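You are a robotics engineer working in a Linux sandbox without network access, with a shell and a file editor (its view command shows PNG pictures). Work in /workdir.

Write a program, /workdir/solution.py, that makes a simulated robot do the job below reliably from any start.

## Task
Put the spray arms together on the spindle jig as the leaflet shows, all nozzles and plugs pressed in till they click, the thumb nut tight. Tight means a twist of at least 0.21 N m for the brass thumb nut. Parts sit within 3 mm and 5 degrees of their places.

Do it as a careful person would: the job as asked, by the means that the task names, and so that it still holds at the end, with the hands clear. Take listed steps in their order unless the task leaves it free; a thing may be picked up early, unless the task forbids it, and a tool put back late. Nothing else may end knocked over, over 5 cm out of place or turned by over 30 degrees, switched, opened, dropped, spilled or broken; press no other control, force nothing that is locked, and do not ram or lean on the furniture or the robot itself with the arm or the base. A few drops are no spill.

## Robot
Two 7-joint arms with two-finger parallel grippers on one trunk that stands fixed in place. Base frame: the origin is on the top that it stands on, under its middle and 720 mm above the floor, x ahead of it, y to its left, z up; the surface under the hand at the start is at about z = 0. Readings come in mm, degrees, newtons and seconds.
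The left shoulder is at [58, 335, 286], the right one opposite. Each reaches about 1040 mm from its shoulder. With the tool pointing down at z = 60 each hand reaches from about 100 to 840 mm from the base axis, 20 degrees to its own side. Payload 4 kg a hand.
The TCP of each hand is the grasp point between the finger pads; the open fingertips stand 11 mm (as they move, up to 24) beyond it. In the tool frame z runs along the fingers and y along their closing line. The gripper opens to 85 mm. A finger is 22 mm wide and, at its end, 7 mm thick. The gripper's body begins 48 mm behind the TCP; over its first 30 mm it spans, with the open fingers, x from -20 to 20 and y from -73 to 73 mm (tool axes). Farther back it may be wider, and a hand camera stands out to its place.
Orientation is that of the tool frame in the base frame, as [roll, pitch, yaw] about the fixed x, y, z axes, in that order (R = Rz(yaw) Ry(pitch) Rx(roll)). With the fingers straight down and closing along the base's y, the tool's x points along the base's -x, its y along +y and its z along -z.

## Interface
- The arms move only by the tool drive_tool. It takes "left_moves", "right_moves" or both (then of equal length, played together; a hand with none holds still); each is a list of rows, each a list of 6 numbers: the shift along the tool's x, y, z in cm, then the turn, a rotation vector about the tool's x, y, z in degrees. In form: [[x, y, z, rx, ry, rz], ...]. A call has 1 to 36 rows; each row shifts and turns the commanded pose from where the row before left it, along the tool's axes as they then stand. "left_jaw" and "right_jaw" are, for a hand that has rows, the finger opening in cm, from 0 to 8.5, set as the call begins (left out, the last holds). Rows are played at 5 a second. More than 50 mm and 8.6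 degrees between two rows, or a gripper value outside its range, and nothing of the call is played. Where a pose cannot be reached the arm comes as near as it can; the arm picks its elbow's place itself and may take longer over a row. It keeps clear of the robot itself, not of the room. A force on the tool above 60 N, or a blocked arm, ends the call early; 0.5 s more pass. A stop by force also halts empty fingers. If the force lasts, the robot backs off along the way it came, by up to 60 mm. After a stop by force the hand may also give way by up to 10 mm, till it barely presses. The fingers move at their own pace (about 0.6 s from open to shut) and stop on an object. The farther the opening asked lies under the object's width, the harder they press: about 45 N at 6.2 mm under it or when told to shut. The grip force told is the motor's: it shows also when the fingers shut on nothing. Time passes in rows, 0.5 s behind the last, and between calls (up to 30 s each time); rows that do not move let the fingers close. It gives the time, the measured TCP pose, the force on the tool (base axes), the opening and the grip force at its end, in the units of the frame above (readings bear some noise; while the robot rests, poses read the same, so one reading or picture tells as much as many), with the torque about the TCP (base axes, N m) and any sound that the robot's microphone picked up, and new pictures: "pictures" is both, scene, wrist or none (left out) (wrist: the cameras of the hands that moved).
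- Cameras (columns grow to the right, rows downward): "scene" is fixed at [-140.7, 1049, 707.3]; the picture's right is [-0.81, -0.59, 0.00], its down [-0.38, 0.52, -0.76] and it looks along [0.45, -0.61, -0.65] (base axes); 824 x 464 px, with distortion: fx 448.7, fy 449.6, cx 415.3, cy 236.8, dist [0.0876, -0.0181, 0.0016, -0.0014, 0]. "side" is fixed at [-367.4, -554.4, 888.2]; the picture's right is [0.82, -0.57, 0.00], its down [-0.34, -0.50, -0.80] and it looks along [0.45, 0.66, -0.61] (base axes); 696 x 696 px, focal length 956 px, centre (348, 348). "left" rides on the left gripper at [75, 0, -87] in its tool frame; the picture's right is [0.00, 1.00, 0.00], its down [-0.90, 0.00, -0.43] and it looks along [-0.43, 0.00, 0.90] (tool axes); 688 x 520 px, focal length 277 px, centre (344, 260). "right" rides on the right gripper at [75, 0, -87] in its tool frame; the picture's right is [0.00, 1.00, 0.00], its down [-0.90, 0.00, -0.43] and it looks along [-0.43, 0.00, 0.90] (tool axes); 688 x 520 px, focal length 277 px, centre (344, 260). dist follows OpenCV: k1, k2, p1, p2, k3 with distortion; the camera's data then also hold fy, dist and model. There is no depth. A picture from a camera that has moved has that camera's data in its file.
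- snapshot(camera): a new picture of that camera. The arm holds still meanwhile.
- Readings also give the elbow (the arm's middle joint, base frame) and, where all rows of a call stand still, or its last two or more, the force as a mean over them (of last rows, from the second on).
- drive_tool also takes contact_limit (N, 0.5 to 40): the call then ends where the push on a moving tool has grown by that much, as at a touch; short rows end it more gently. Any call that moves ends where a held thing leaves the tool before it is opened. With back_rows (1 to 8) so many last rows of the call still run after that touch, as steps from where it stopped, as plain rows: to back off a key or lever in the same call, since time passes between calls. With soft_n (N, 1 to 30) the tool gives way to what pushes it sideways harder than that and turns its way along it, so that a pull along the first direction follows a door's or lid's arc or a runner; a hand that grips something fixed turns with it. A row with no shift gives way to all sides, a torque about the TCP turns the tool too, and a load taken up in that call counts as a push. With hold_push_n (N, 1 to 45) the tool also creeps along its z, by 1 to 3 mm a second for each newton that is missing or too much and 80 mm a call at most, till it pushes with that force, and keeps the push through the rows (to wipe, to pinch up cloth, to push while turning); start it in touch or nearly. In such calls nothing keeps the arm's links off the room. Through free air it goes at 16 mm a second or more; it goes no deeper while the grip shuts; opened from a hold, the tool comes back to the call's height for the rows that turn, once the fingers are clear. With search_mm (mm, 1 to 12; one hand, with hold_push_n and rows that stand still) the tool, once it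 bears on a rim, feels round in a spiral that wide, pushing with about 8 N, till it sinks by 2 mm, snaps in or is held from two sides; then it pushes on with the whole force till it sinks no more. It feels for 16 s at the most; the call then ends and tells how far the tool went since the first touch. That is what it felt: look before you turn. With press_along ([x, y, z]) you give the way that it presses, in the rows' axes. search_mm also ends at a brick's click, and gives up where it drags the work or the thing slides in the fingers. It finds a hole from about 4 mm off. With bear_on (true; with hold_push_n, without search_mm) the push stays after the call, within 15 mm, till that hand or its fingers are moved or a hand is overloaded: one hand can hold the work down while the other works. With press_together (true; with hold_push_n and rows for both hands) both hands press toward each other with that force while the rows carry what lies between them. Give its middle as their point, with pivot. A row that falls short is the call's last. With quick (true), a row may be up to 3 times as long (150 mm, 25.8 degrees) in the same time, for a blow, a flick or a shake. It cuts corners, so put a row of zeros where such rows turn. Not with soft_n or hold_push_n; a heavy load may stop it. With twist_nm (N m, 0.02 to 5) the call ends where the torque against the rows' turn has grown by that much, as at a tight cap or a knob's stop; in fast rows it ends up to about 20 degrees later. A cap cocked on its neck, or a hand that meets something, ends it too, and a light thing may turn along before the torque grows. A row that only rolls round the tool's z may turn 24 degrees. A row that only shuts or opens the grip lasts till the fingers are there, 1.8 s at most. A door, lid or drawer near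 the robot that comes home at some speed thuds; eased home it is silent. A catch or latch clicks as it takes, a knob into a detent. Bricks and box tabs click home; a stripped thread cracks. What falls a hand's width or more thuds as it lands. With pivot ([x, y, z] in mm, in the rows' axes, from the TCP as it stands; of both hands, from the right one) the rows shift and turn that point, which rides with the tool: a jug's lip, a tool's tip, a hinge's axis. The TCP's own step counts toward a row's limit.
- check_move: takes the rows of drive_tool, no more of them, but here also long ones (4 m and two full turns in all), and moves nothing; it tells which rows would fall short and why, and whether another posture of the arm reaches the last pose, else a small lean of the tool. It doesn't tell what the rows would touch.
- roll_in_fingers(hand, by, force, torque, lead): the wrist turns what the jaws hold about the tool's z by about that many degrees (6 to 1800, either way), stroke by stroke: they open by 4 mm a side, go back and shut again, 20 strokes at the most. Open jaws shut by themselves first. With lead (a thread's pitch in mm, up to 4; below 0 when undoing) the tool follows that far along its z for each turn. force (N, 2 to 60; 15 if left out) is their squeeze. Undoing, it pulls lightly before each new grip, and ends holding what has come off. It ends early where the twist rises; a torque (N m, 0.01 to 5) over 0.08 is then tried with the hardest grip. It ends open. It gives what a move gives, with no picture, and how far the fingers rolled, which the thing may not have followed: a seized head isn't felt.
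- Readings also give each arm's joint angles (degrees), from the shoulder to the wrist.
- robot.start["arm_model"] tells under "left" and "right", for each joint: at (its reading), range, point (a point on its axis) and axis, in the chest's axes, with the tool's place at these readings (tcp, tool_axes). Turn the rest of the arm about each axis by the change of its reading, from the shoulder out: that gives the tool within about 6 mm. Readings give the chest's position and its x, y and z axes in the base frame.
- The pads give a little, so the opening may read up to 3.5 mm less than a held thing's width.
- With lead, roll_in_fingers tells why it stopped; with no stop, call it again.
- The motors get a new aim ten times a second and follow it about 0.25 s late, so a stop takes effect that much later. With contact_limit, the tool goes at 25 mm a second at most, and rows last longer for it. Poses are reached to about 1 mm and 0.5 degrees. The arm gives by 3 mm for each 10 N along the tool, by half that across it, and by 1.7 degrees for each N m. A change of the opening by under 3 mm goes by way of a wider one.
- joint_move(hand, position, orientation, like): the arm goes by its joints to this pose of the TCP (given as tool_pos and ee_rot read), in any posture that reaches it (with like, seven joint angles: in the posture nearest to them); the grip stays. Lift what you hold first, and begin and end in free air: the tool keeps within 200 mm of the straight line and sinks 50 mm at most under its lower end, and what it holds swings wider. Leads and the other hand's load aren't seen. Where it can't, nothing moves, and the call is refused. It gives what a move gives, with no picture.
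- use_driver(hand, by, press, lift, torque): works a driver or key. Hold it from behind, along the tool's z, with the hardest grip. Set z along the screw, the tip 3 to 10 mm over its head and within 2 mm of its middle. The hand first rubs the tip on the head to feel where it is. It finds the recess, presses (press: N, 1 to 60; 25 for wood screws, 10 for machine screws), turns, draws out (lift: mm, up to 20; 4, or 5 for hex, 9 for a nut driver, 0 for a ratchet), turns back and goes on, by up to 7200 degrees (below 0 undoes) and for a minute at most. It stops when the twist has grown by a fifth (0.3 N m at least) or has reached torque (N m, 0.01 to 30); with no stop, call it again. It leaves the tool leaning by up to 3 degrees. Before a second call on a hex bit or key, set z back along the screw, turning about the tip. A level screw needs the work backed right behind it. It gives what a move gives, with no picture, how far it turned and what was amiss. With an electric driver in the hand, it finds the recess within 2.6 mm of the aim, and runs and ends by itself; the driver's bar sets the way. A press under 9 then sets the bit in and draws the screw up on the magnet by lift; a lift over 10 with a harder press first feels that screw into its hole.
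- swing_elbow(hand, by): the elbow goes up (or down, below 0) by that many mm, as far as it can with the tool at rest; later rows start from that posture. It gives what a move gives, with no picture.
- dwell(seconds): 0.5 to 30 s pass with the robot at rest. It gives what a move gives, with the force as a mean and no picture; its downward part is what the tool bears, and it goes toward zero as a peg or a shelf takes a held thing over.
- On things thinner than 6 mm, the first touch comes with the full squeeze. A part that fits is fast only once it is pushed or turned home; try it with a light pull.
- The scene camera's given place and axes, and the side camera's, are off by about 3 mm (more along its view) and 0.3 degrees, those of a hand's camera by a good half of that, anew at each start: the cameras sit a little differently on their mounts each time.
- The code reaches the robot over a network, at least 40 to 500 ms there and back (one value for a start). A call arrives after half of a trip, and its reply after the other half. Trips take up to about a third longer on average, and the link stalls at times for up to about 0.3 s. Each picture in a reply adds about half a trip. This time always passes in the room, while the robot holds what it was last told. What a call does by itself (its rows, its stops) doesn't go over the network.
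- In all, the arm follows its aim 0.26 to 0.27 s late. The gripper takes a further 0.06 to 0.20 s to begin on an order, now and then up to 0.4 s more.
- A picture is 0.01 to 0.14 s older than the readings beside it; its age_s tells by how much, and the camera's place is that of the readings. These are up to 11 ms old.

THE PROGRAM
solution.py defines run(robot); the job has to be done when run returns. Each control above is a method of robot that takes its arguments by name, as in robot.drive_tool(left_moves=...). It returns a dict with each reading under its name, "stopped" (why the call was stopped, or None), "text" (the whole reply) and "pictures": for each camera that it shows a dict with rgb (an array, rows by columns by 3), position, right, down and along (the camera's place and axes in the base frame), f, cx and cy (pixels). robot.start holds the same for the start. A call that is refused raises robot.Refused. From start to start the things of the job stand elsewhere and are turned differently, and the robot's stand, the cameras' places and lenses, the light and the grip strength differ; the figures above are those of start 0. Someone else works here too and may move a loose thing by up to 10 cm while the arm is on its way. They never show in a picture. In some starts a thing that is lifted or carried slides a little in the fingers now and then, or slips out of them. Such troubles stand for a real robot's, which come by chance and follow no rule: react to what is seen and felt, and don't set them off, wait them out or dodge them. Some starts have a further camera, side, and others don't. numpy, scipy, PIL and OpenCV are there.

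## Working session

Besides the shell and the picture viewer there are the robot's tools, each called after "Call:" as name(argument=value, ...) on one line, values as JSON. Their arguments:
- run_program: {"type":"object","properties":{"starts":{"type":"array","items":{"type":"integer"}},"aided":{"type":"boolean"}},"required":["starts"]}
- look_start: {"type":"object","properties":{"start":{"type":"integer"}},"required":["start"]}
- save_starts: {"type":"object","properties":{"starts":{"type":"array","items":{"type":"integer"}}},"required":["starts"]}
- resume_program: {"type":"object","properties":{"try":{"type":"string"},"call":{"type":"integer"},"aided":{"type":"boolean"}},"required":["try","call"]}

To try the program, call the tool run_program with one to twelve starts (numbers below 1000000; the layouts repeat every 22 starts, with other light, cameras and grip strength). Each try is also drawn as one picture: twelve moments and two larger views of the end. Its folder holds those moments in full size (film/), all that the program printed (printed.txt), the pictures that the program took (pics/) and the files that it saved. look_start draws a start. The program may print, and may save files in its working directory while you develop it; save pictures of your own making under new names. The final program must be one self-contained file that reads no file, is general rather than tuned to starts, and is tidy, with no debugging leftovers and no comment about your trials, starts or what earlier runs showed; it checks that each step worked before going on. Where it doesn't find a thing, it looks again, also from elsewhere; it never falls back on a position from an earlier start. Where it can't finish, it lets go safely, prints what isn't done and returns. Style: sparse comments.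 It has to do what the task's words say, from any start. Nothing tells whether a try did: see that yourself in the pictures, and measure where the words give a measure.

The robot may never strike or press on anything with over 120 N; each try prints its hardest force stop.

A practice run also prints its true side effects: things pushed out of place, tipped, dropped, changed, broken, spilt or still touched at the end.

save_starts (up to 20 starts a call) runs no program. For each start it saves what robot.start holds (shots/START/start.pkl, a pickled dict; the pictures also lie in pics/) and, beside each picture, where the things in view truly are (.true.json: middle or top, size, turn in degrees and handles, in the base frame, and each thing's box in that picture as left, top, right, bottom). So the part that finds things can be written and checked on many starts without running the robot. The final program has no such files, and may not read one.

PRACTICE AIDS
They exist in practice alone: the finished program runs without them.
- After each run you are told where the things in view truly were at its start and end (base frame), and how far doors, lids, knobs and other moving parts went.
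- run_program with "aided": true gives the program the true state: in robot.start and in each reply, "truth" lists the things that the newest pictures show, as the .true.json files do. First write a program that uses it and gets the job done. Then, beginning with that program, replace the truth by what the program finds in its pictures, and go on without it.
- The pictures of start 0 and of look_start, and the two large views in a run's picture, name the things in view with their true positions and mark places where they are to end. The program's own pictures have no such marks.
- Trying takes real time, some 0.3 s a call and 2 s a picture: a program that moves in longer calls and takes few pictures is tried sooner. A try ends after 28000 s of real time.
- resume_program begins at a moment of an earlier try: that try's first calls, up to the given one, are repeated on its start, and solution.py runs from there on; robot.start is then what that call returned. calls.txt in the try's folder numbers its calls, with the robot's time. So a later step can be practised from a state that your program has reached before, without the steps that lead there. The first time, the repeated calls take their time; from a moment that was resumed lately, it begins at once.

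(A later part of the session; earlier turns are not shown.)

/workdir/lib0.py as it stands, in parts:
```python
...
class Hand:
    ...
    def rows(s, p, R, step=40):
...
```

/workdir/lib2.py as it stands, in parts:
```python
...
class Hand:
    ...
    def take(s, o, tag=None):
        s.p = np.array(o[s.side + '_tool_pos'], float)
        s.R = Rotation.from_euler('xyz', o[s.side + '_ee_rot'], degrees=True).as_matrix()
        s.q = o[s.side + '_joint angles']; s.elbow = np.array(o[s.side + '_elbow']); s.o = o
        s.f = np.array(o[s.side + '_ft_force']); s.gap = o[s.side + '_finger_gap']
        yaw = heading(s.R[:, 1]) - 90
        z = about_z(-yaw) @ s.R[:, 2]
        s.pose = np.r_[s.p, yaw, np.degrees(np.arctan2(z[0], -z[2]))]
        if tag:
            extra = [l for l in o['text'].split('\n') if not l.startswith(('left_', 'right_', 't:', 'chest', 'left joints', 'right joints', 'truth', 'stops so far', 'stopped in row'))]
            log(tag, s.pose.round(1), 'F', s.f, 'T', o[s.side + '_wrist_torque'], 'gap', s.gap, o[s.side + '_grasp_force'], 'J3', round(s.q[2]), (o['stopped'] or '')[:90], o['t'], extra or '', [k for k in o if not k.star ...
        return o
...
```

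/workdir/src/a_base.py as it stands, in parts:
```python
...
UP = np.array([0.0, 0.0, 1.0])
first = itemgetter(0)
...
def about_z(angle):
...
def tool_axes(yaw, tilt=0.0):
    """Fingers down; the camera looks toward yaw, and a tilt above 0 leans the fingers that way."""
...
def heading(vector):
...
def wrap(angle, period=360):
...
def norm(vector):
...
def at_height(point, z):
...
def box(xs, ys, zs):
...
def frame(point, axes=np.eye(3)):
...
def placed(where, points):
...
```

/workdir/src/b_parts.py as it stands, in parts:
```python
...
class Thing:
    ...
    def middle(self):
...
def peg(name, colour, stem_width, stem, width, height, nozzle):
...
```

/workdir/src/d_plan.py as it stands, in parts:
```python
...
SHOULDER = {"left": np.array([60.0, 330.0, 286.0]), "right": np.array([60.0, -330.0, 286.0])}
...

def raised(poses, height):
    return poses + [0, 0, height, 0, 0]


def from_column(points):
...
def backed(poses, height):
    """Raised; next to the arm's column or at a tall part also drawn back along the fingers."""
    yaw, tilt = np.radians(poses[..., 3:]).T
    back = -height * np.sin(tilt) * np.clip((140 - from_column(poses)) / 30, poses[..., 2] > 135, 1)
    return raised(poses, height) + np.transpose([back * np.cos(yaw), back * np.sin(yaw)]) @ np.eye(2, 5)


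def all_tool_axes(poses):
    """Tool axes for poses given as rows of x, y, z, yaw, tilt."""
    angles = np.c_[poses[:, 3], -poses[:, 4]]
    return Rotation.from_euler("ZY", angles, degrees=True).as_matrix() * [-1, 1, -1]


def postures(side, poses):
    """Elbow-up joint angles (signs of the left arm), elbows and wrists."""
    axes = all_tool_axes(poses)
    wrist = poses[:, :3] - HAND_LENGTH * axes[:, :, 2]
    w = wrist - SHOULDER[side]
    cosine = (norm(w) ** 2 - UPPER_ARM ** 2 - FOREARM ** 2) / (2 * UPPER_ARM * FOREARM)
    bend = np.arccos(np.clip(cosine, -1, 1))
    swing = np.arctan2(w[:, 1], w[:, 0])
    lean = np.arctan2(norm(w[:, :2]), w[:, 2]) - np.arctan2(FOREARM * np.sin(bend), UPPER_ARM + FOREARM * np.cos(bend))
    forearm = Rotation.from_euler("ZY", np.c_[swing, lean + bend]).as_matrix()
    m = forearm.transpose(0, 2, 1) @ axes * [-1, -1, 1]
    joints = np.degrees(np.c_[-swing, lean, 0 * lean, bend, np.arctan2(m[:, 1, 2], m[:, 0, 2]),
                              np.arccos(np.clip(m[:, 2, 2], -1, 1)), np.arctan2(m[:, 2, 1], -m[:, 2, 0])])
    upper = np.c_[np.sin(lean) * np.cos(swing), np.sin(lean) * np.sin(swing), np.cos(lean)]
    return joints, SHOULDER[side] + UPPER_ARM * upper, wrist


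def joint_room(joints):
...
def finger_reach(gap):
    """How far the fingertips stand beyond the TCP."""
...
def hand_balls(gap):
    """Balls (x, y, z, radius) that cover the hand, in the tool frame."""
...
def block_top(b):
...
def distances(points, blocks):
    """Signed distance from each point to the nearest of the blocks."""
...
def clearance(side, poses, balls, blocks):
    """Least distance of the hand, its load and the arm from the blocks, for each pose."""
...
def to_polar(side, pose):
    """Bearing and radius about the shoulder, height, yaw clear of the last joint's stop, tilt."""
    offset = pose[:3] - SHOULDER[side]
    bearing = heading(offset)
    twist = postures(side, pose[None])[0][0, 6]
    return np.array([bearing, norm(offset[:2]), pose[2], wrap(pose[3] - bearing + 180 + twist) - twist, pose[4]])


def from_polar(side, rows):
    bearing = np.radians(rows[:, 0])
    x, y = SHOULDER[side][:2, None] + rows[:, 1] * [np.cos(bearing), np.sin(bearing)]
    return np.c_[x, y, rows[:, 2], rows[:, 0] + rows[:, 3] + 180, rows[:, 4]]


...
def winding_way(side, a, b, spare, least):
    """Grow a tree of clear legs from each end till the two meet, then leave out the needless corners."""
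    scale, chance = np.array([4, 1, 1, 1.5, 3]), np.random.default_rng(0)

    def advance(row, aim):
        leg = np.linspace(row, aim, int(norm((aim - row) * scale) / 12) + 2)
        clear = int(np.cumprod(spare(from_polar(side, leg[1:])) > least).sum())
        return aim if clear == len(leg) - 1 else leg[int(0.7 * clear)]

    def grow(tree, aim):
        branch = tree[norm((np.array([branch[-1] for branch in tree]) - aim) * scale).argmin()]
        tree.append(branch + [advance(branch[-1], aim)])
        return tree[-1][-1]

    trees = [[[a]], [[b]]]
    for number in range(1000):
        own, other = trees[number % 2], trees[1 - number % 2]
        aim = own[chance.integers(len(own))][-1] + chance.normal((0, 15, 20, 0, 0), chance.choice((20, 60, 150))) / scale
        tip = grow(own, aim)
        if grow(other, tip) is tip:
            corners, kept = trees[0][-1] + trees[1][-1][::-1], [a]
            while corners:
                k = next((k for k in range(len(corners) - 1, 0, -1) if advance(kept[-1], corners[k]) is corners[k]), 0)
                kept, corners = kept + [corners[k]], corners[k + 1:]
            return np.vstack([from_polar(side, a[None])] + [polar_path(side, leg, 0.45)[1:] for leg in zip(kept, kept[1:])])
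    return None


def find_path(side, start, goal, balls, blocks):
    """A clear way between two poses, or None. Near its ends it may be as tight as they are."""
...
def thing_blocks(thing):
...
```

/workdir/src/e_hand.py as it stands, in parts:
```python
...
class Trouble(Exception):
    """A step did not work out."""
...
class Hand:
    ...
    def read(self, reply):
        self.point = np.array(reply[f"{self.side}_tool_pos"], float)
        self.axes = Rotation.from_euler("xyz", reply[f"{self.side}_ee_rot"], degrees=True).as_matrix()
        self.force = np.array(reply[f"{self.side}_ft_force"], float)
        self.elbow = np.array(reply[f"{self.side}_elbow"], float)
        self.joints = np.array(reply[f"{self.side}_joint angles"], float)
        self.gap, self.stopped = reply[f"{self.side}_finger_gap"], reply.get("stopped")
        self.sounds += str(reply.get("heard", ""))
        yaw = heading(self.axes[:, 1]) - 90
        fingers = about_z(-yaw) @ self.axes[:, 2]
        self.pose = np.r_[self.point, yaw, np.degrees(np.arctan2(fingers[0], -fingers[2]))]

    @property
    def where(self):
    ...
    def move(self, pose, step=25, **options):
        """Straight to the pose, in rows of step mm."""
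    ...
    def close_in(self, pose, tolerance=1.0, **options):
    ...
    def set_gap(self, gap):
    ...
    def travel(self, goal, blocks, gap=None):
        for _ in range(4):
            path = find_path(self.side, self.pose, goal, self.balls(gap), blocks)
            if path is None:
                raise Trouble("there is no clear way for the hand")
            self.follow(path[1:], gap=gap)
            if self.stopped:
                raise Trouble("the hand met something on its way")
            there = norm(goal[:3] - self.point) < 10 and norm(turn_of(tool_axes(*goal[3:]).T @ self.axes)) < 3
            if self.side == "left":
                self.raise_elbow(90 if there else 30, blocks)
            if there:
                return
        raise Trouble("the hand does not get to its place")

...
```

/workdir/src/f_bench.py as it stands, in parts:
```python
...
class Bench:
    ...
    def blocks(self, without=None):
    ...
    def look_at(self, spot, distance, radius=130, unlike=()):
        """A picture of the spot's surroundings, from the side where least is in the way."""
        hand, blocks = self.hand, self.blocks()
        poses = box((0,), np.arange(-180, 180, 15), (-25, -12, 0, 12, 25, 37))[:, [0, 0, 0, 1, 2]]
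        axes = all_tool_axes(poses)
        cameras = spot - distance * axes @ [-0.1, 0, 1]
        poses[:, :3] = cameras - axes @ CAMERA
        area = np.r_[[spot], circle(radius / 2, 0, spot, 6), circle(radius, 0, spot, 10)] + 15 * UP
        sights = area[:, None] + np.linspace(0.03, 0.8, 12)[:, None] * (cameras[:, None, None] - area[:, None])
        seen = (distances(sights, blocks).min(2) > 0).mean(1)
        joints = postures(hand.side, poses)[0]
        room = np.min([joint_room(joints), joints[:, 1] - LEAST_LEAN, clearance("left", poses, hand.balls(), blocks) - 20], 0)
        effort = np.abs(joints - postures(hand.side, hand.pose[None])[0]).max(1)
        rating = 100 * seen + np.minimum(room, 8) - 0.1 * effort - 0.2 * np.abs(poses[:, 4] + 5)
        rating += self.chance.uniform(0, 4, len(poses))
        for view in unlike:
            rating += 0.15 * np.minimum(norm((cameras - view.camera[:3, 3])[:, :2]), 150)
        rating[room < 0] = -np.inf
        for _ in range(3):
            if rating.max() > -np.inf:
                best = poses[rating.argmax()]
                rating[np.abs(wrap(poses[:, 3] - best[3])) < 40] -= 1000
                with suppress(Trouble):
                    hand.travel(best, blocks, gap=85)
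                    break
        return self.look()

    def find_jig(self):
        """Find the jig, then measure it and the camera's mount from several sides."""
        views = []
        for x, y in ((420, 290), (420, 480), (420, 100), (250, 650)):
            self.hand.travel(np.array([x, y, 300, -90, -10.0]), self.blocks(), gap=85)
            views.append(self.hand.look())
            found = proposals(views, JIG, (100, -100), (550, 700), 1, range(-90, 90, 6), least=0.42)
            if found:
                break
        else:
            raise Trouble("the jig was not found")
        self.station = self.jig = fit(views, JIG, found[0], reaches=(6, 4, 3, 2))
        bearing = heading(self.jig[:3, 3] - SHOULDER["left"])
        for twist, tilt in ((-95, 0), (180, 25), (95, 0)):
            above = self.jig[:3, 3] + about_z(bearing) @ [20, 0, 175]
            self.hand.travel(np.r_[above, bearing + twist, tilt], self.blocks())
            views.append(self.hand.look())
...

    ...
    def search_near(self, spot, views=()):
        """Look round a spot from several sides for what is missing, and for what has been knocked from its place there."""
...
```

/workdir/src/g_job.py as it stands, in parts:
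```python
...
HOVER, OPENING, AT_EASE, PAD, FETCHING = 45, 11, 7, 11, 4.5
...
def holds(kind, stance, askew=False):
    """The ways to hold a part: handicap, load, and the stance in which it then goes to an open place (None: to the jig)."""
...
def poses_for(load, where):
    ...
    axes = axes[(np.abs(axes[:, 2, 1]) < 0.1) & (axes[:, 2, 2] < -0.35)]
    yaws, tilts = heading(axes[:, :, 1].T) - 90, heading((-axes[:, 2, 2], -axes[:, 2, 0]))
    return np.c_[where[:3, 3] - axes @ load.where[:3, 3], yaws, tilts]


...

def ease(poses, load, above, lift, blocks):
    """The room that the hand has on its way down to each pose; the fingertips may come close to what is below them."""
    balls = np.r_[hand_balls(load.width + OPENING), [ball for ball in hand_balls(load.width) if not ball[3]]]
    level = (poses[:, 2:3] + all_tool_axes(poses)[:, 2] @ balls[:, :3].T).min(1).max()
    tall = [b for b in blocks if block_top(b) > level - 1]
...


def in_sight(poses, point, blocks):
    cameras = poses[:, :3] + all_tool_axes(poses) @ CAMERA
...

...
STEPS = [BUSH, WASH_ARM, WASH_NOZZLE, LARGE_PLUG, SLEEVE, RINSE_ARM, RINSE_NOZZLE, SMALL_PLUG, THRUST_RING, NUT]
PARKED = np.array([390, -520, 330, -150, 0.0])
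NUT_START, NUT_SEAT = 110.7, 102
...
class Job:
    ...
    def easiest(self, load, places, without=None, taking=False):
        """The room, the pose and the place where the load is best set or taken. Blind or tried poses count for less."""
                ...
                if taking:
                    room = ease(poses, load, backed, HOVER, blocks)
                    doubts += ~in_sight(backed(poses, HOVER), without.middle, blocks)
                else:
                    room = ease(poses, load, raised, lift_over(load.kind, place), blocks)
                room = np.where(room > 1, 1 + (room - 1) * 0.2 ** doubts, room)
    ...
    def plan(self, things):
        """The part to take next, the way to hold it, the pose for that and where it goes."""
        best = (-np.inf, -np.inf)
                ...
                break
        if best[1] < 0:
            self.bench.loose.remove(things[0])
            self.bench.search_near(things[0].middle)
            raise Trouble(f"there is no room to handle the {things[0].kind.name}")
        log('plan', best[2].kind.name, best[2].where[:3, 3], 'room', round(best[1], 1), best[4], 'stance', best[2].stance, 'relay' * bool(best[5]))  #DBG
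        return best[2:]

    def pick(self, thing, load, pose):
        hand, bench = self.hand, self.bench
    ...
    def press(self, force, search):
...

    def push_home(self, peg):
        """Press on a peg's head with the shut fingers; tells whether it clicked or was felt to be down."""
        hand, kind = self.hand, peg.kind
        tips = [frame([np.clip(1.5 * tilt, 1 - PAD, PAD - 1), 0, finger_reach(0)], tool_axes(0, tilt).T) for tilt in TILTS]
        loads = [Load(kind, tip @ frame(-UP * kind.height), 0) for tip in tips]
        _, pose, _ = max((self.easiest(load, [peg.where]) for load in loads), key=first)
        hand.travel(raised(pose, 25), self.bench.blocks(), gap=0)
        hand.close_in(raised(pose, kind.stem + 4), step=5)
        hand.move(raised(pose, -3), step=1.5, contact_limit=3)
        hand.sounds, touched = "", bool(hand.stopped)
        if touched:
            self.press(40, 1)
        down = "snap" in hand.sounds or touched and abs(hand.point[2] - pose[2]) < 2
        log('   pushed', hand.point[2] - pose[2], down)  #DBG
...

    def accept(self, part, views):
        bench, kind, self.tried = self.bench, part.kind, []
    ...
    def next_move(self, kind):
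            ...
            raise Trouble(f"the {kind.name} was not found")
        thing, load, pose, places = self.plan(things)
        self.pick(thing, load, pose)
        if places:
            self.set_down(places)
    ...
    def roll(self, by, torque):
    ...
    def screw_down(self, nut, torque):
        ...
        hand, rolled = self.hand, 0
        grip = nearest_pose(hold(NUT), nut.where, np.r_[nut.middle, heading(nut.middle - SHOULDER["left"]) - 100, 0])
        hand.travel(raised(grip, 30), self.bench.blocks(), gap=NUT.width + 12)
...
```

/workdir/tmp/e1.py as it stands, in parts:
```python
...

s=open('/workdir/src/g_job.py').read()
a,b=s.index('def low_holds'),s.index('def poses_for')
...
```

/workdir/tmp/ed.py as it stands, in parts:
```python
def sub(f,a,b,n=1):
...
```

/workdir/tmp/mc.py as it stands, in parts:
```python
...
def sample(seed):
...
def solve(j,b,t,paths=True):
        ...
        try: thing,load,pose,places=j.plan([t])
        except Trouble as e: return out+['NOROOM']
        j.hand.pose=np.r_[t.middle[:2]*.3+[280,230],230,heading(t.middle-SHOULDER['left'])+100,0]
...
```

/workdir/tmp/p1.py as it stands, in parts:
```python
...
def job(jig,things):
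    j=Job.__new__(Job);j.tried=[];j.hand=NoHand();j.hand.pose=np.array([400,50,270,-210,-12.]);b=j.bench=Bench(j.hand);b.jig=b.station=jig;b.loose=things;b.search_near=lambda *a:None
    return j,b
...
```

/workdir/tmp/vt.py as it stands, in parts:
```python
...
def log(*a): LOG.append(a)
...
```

```bash
cd /workdir; for f in runs/0{18,19,20,21,22}_*/log.txt; do [ -f $f ] && grep -B3 -E "^TROUBLE.*slipped" $f | grep -E "^put|^   held|drive|TROUBLE" | tail -n 30 | sed -E 's/ F \[.*\] gap/ gap/; s/stopped in row/row/; s/\(left hand\).*//' | tr -s ' ' | cut -c1-110 | sed "s|^|${f:5:11} |"; done | head -50
```

```text
020_start2/  425.5 drive moves=2 t_jaw=0.2 -> [151.2 43.4 33.7 66.9 -0.5] gap 13.4 J3 -18 
020_start2/  held [-0.48 0.34 -0.56]
020_start2/  426.9 drive moves=4 -> [151.4 42.2 80.2 67.4 0.3] gap 2.3 J3 -28 
020_start2/ TROUBLE the rinse nozzle slipped out of the fingers
020_start21  366.5 drive moves=4 -> [ 468.1 769.5 82.8 -230.3 9.9] gap 24.1 J3 -6 
020_start21 put spacer sleeve [294.96 320.3 50. ] room 6.0 [295.21 320.09 89.2 139.99 10. ]
020_start21  369.1 drive moves=12 -> [ 372.9 430.1 162.9 -224.4 10.1] gap 12.4 J3 -10 row 11 
020_start21 TROUBLE the spacer sleeve slipped out of the fingers
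020_start21  403.8 drive moves=2 t_jaw=2.4 -> [ 276.3 84.7 27.4 -182.1 9.9] gap 35.9 J3 -13 
020_start21  held [-0.31 -0.78 0.11]
020_start21  405.7 drive moves=4 -> [ 276.6 85.9 72.7 -182.5 9.8] gap 24.5 J3 -13 row 4 
020_start21 TROUBLE the rinse arm slipped out of the fingers
020_start4/  637.1 drive moves=2 t_jaw=2.0 -> [ 442.7 -82.7 28.2 -187.4 0.1] gap 32.1 J3 -8 
020_start4/  held [0.78 0.45 0.49]
020_start4/  639.8 drive moves=4 -> [ 445. -82.4 71.1 -187.4 0.1] gap 19.9 J3 -8 row 4 
020_start4/ TROUBLE the thumb nut slipped out of the fingers
022_start10  436.7 drive moves=2 t_jaw=1.0 -> [ 302.9 150.3 28.1 -178.8 -0.1] gap 22.2 J3 -19 
022_start10  held [ 1.17 -1.15 1.21]
022_start10  438.3 drive moves=4 -> [ 305.5 151.4 72.2 -178.4 -0.2] gap 15.8 J3 -30 
022_start10 TROUBLE the rinse arm slipped out of the fingers
022_start15  86.0 drive moves=4 -> [486.8 581.8 71.2 -13. 39.9] gap 31.2 J3 18 
022_start15 put bearing bush [344.23 270.39 20. ] room 7.0 [347.59 276.2 46.6 239.95 40. ]
022_start15  89.4 drive moves=14 -> [ 349.7 298.7 159.6 -108.3 39.9] gap 20.5 J3 7 row 14 
022_start15 TROUBLE the bearing bush slipped out of the fingers
022_start15  265.4 drive moves=4 -> [ 296.5 713.1 81. -255.7 -0.4] gap 15.1 J3 -22 
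022_start15 put wash nozzle [344.38 220.44 41. ] room 7.0 [344.42 220.25 76.1 100.08 0. ]
022_start15  266.6 drive moves=14 -> [ 324.9 684.9 84.6 -256.4 -0.3] gap 3.6 J3 -23 row 3 
022_start15 TROUBLE the wash nozzle slipped out of the fingers
022_start16  556.4 drive moves=4 -> [160.2 12.9 79.5 47. 0.3] gap 18.0 J3 -7 
022_start16 put small end plug [465.5 370.79 85. ] room 7.0 [465.02 370.61 118.7 200.36 0. ]
022_start16  561.1 drive moves=20 -> [ 464.1 372.9 142. -159. 0.3] gap 6.5 J3 36 
022_start16 TROUBLE the small end plug slipped out of the fingers
022_start17  90.7 drive moves=2 t_jaw=2.0 -> [447.7 726.4 27.4 -6.1 40. ] gap 31.6 J3 15 
022_start17  held [ 0.49 -0.5 0.96]
022_start17  92.8 drive moves=4 -> [447. 726. 70.6 -6.2 40. ] gap 20.0 J3 17 row 4 
022_start17 TROUBLE the bearing bush slipped out of the fingers
022_start17  401.1 drive moves=4 -> [ 81.7 755.8 81.2 -5.2 -0.1] gap 20.5 J3 18 
022_start17 put large end plug [345.25 510.16 41. ] room 7.0 [345.25 510.17 75.61 249.85 0. ]
022_start17  404.6 drive moves=14 -> [ 345.8 509.7 98.1 -110. -0.3] gap 9.8 J3 -10 
022_start17 TROUBLE the large end plug slipped out of the fingers
022_start18  161.9 drive moves=4 -> [ 83.1 721.7 80. -220. -0.2] gap 15.4 J3 -5 
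022_start18 put wash nozzle [294.75 241.12 41. ] room 7.0 [295.45 241.24 76.8 369.84 0. ]
022_start18  164.5 drive moves=17 -> [342. 531.6 120.2 78. -0. ] gap 3.5 J3 -22 row 10 
022_start18 TROUBLE the wash nozzle slipped out of the fingers
022_start2/  342.4 drive moves=4 -> [ 437.9 717.7 81.1 -234.5 0.1] gap 20.6 J3 -14 
022_start2/ put large end plug [344.16 510.56 41. ] room 7.0 [344.22 510.9 76.8 440.39 0. ]
022_start2/  344.6 drive moves=6 -> [344.4 511.5 98.9 79.9 0.3] gap 9.5 J3 -29 row 6 
022_start2/ TROUBLE the large end plug slipped out of the fingers
```

```bash
cd /workdir/tmp; grep -h open a0.txt a1.txt | cut -d' ' -f1 | sort -n > open.txt; cat > mc5.py <<'E'
from mc import *
import vt
G=vt.__dict__
seeds=[int(x) for x in open('open.txt')][int(sys.argv[1])::2]
def ata(poses):
    return Rotation.from_euler("ZYX", np.c_[poses[:,3],-poses[:,4],poses[:,5] if poses.shape[1]>5 else 0*poses[:,0]], degrees=True).as_matrix() * [-1, 1, -1]
G['all_tool_axes']=ata
TIP=hand_balls(0)
def tip_poses(point):
    g=box(range(0,360,15),(0,15,-15,30,-30,45,-45,-60),(0,15,-15,30,-30));poses=np.c_[np.zeros((len(g),3)),g]
    A=ata(poses);tips=np.c_[-np.sign(A[:,2,:2].round(2))*[11,8.5],np.full(len(g),finger_reach(0))]
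    poses[:,:3]=point-np.einsum('nij,nj->ni',A,tips)
    return poses
def rooms(poses,room,blocks):
    k=room>0
    if k.any(): room=room.copy();room[k]=np.minimum(room[k],np.minimum(joint_room(postures('left',poses[k])[0])*2+3,clearance('left',poses[k],TIP,blocks)))
    return room
def graspable(j,t):
    return any(j.easiest(load,[t.where],t,True)[0]>1 for _,load,_ in holds(t.kind,t.stance)[::2])
for seed in seeds:
    s,j,b,t=sample(seed);blocks=b.blocks();pts=placed(t.where,np.vstack(t.kind.solids));z0,z1=pts[:,2].min(),pts[:,2].max()
    tall=[x for x in blocks if block_top(x)>z0+1]
    head=at_height(placed(t.where,UP*(t.kind.stem+t.kind.height)/2),z1)
    poses=tip_poses(head);room=np.full(len(poses),9.);back=np.c_[-ata(poses)[:,:,2],np.zeros((len(poses),3))]
    for k in (0,20,45): room=rooms(poses+k*back,room,blocks)
    res=set()
    for a in (range(0,360,30) if t.stance else heading(t.where[:,2])+np.array([0,180,30,-30,150,210])):
        d=about_z(a)[:,0];n=int(np.cumprod([distances(pts+d*x,tall).min()>-1.5 for x in range(5,46,5)]).sum())*5
        if n<15: continue
        r=room
        for x in (n/2,n): r=rooms(poses+np.r_[d*x,0,0,0],r,blocks)
        if r.max()>1 and graspable(j,Thing(t.kind,frame(d*n)@t.where)):
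            res.add('roll')
            if r[poses[:,5]==0].max()>1: res.add('level');break
    print(seed,'+'.join(sorted(res)) or ('none-touch' if room.max()>1 else 'none'),flush=True)
E
timeout 570 python mc5.py 0 > b0.txt & timeout 570 python mc5.py 1 > b1.txt; wait; cat b0.txt b1.txt | cut -d' ' -f2- | sort | uniq -c; for k in "none$" none-touch " roll"; do cat b0.txt b1.txt | grep -E "$k" | cut -d' ' -f1 | tr '\n' ' '; echo; done
```

```text
     29 level+roll
     21 none
      6 none-touch
     18 roll
1 60 62 132 170 216 242 312 11 50 61 63 78 105 112 168 244 255 263 375 388 
7 28 47 104 271 15 
58 89 141 157 203 256 289 372 391 59 94 138 149 155 175 222 363 397 
```

```bash
cd /workdir; cat > tmp/e2.py <<'E'
from ed import sub
sub('d','''    return poses + [0, 0, height, 0, 0]
''','''    return poses + [0, 0, height, 0, 0, 0]


def drawn_back(poses, distance):
    return poses - distance * all_tool_axes(poses)[..., 2] @ np.eye(3, 6)
''')
sub('d','''    yaw, tilt = np.radians(poses[..., 3:]).T
    back = -height * np.sin(tilt) * np.clip((140 - from_column(poses)) / 30, poses[..., 2] > 135, 1)
    return raised(poses, height) + np.transpose([back * np.cos(yaw), back * np.sin(yaw)]) @ np.eye(2, 5)
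''','''    share = np.clip((140 - from_column(poses)) / 30, poses[..., 2] > 135, 1)[..., None]
    return raised(poses, height) + share * (drawn_back(poses, height) - poses) * [1, 1, 0, 0, 0, 0]
''')
s=open('/workdir/src/d_plan.py').read()
a,b=s.index('def all_tool_axes'),s.index('def postures')
s=s[:a]+s[b:]
s=s.replace('def raised(','''def all_tool_axes(poses):
    """Tool axes for poses given as x, y, z, yaw, tilt, roll."""
    return Rotation.from_euler("ZYX", poses[..., 3:] * [1, -1, 1], degrees=True).as_matrix() * [-1, 1, -1]


def angles_of(axes):
    return Rotation.from_matrix(axes * [-1, 1, -1]).as_euler("ZYX", degrees=True) * [1, -1, 1]


def raised(''')
open('/workdir/src/d_plan.py','w').write(s)
sub('d',"yaw clear of the last joint's stop, tilt.","yaw clear of the last joint's stop, tilt, roll.")
sub('d','return np.array([bearing, norm(offset[:2]), pose[2], wrap(pose[3] - bearing + 180 + twist) - twist, pose[4]])','return np.r_[bearing, norm(offset[:2]), pose[2], wrap(pose[3] - bearing + 180 + twist) - twist, pose[4:]]')
sub('d','rows[:, 3] + 180, rows[:, 4]]','rows[:, 3] + 180, rows[:, 4:]]')
sub('d','np.array([4, 1, 1, 1.5, 3])','np.array([4, 1, 1, 1.5, 3, 6])')
sub('d','chance.normal((0, 15, 20, 0, 0),','chance.normal((0, 15, 20, 0, 0, 0),')
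sub('e','''        yaw = heading(self.axes[:, 1]) - 90
        fingers = about_z(-yaw) @ self.axes[:, 2]
        self.pose = np.r_[self.point, yaw, np.degrees(np.arctan2(fingers[0], -fingers[2]))]
''','''        self.pose = np.r_[self.point, angles_of(self.axes)]
''')
sub('e','tool_axes(*goal[3:]).T','all_tool_axes(goal).T')
sub('f','poses = box((0,), np.arange(-180, 180, 15), (-25, -12, 0, 12, 25, 37))[:, [0, 0, 0, 1, 2]]','poses = box(range(-180, 180, 15), (-25, -12, 0, 12, 25, 37), (0,)) @ np.eye(3, 6, 3)')
sub('f','np.array([x, y, 300, -90, -10.0])','np.array([x, y, 300, -90, -10.0, 0])')
sub('f','np.r_[above, bearing + twist, tilt]','np.r_[above, bearing + twist, tilt, 0]')
sub('g','PARKED = np.array([390, -520, 330, -150, 0.0])','PARKED = np.array([390, -520, 330, -150, 0.0, 0])')
sub('g','- 100, 0])','- 100, 0, 0])')
sub('g','''    yaws, tilts = heading(axes[:, :, 1].T) - 90, heading((-axes[:, 2, 2], -axes[:, 2, 0]))
    return np.c_[where[:3, 3] - axes @ load.where[:3, 3], yaws, tilts]
''','''    return np.c_[where[:3, 3] - axes @ load.where[:3, 3], angles_of(axes)] if len(axes) else np.zeros((0, 6))
''')
sub('g','''def ease(poses, load, above, lift, blocks):
    """The room that the hand has on its way down to each pose; the fingertips may come close to what is below them."""
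    balls = np.r_[hand_balls(load.width + OPENING), [ball for ball in hand_balls(load.width) if not ball[3]]]
''','''def ease(poses, width, above, lift, blocks):
    """The room that the hand has on its way to each pose; the fingertips may come close to what is below them."""
    balls = np.r_[hand_balls(width and width + OPENING), [ball for ball in hand_balls(width) if not ball[3]]]
''')
sub('g','ease(poses, load, backed','ease(poses, load.width, backed')
sub('g','ease(poses, load, raised','ease(poses, load.width, raised')
sub('g','''def in_sight(''','''def touching(point, blocks):
    """Poses with the lowest corner of the shut fingers on the point, the roomy and upright ones first."""
    poses = box(range(0, 360, 15), (0, 15, -15, 30, -30, 45, -45, -60), (0, 15, -15, 30, -30)) @ np.eye(3, 6, 3)
    axes = all_tool_axes(poses)
    tips = np.c_[-np.sign(axes[:, 2, :2].round(2)) * [PAD - 1, 6], np.full(len(poses), finger_reach(0))]
    poses[:, :3] = point - (axes @ tips[:, :, None])[:, :, 0]
    room = ease(poses, 0, drawn_back, HOVER, blocks)
    order = np.argsort(0.05 * norm(poses[:, 4:]) - room)
    return poses[order[room[order] > 0.5]]


def way_out(thing, blocks, chance):
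    """A pose on top of a cornered part, and the stroke that draws it toward the open. A lying part goes along its axis."""
    corners = placed(thing.where, np.vstack(thing.kind.solids))
    crown = at_height(placed(thing.where, UP * (thing.kind.stem + thing.kind.height) / 2), corners[:, 2].max())
    walls, strokes = [b for b in blocks if block_top(b) > corners[:, 2].min() + 1], []
    for angle in range(0, 360, 30) if thing.stance else heading(thing.where[:, 2]) + np.array([0, 25, -25, 180, 155, 205]):
        steps = np.outer(range(5, 46, 5), about_z(angle)[:, 0])
        count = np.cumprod(distances(corners + steps[:, None], walls).min(1) > -2).sum()
        for step in steps[1:count][::-2]:
            openness = distances(crown + step + np.outer((0, 30, 70), UP), walls).clip(max=60).mean()
            strokes.append((openness + 0.2 * min(from_column(crown + step), 230) + chance.uniform(0, 6), step @ np.eye(3, 6)))
    poses = touching(crown, blocks)
    for _, stroke in sorted(strokes, key=first, reverse=True) if len(poses) else ():
        room = np.minimum(ease(poses, 0, lambda rows, share: rows + share * stroke, 1, blocks),
                          ease(poses + stroke, 0, drawn_back, HOVER, blocks))
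        if room.max() > 0.5:
            return poses[np.argmax(room > room.max() / 2)], stroke
    return None


def in_sight(''')
sub('g','''        """The part to take next, the way to hold it, the pose for that and where it goes."""''','''        """The part to take next, the way to hold it, the pose for that and where it goes; nothing if there is no room."""''')
sub('g','''        if best[1] < 0:
            self.bench.loose.remove(things[0])
            self.bench.search_near(things[0].middle)
            raise Trouble(f"there is no room to handle the {things[0].kind.name}")
        log('plan',''','''        if best[1] > 0: log('plan',''')
sub('g','''    def pick(self, thing, load, pose):''','''    def drag_out(self, thing):
        """Draw a cornered part along under the shut fingers, if they can reach it, and look for it anew."""
        hand, bench = self.hand, self.bench
        way = None if thing.kind.length else way_out(thing, bench.blocks(thing), bench.chance)
        log('drag', thing.kind.name, thing.middle, thing.stance, way)  #DBG
        if way:
            pose, stroke = way
            self.touch(pose, 6)
            start = raised(hand.pose, -1.5)
            hand.move(start)
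            hand.move(start + stroke, step=4, contact_limit=8)
            hand.move(drawn_back(hand.pose, HOVER), step=8)
        bench.loose.remove(thing)
        bench.search_near(thing.middle)

    def touch(self, pose, play):
        """Bring the shut fingers down on what is expected at the pose; tells whether it was there."""
        hand = self.hand
        hand.set_gap(0)
        hand.travel(drawn_back(pose, HOVER), self.bench.blocks())
        hand.close_in(drawn_back(pose, play + 8), step=8)
        hand.move(drawn_back(pose, 3), step=2, contact_limit=2)
        if not hand.stopped:
            hand.move(raised(pose, -5), step=1, contact_limit=2)
        return bool(hand.stopped)

    def pick(self, thing, load, pose):''')
s=open('/workdir/src/g_job.py').read()
a,b=s.index('    def push_home'),s.index('    def accept')
s=s[:a]+'''    def push_home(self, peg):
        """Press on a peg's head with the shut fingers; tells whether it clicked or was felt to be down."""
        hand, down = self.hand, False
        for pose in touching(placed(peg.where, UP * peg.kind.height), self.bench.blocks())[:1]:
            if self.touch(pose, peg.kind.stem):
                hand.sounds = ""
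                self.press(35, 1)
                down = "snap" in hand.sounds or abs(hand.point[2] - pose[2]) < 2
            log('   pushed', hand.point[2] - pose[2], down)  #DBG
            hand.move(drawn_back(pose, HOVER), step=8)
        return down

'''+s[b:]
open('/workdir/src/g_job.py','w').write(s)
sub('g','''        thing, load, pose, places = self.plan(things)
        self.pick(thing, load, pose)
''','''        plan = self.plan(things)
        if not plan:
            self.drag_out(things[0])
            raise Trouble(f"there is no room to grip the {kind.name}")
        thing, load, pose, places = plan
        self.pick(thing, load, pose)
''')
E
cd tmp; python e2.py; sed -i 's/j.hand.pose=np.array(\[400,50,270,-210,-12.\])/j.hand.pose=np.array([400,50,270,-210,-12.,0])/; s/except Trouble as e:/except ValueError as e:/' p1.py;  sed -i 's/+100,0\]/+100,0,0]/; s/except Trouble as e: return out+\[.NOROOM.\]/except ValueError as e: return out+["NOROOM"]/' mc.py; sed -i 's/+180,0\]/+180,0,0]/; s/except Trouble as e/except ValueError as e/' t8.py
cat > mc6.py <<'E'
from mc import *
for seed in [int(x) for x in open('open.txt')][int(sys.argv[1])::2]:
    s,j,b,t=sample(seed);n=0;t0=time.time();res='stuck'
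    for n in range(3):
        way=way_out(t,b.blocks(),b.chance)
        if not way: break
        pose,stroke=way
        j.hand.pose=np.r_[t.middle[:2]*.3+[280,230],230,heading(t.middle-SHOULDER['left'])+100,0,0]
        if find_path('left',j.hand.pose,drawn_back(pose,HOVER),hand_balls(0),b.blocks()+thing_blocks(t)) is None: res='nopath';break
        t=Thing(t.kind,frame(stroke[:3])@t.where)
        if any(j.easiest(load,[t.where],t,True)[0]>.5 for _,load,_ in holds(t.kind,t.stance)): res='ok';break
    print(seed,res,n,round(time.time()-t0),flush=True)
E
timeout 570 python mc6.py 0 > b0.txt 2>&1 & timeout 570 python mc6.py 1 > b1.txt 2>&1; wait; cat b0.txt b1.txt | cut -d' ' -f2-3 | sort | uniq -c;  cat b0.txt b1.txt | cut -d' ' -f4 | sort -n | tail -1
```

```text
     42 ok 0
      3 ok 1
      2 ok 2
     24 stuck 0
      3 stuck 2
9
```

```bash
cd /workdir; wc -l src/*.py; cat build.sh
```

```text
   69 src/a_base.py
  132 src/b_parts.py
  263 src/c_vision.py
  274 src/d_plan.py
  119 src/e_hand.py
  246 src/f_bench.py
  505 src/g_job.py
   20 src/z_debug.py
 1628 total
#!/bin/bash
# ./build.sh [final] [extra.py] : concatenates src into solution.py ("final" strips lines marked #DBG)
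cd /workdir
if [ "$1" = final ]; then cat src/[a-g]_*.py | grep -v '#DBG' > solution.py
else cat src/[a-g]_*.py src/z_debug.py $1 > solution.py; fi
python -m py_compile solution.py && wc -l solution.py
```

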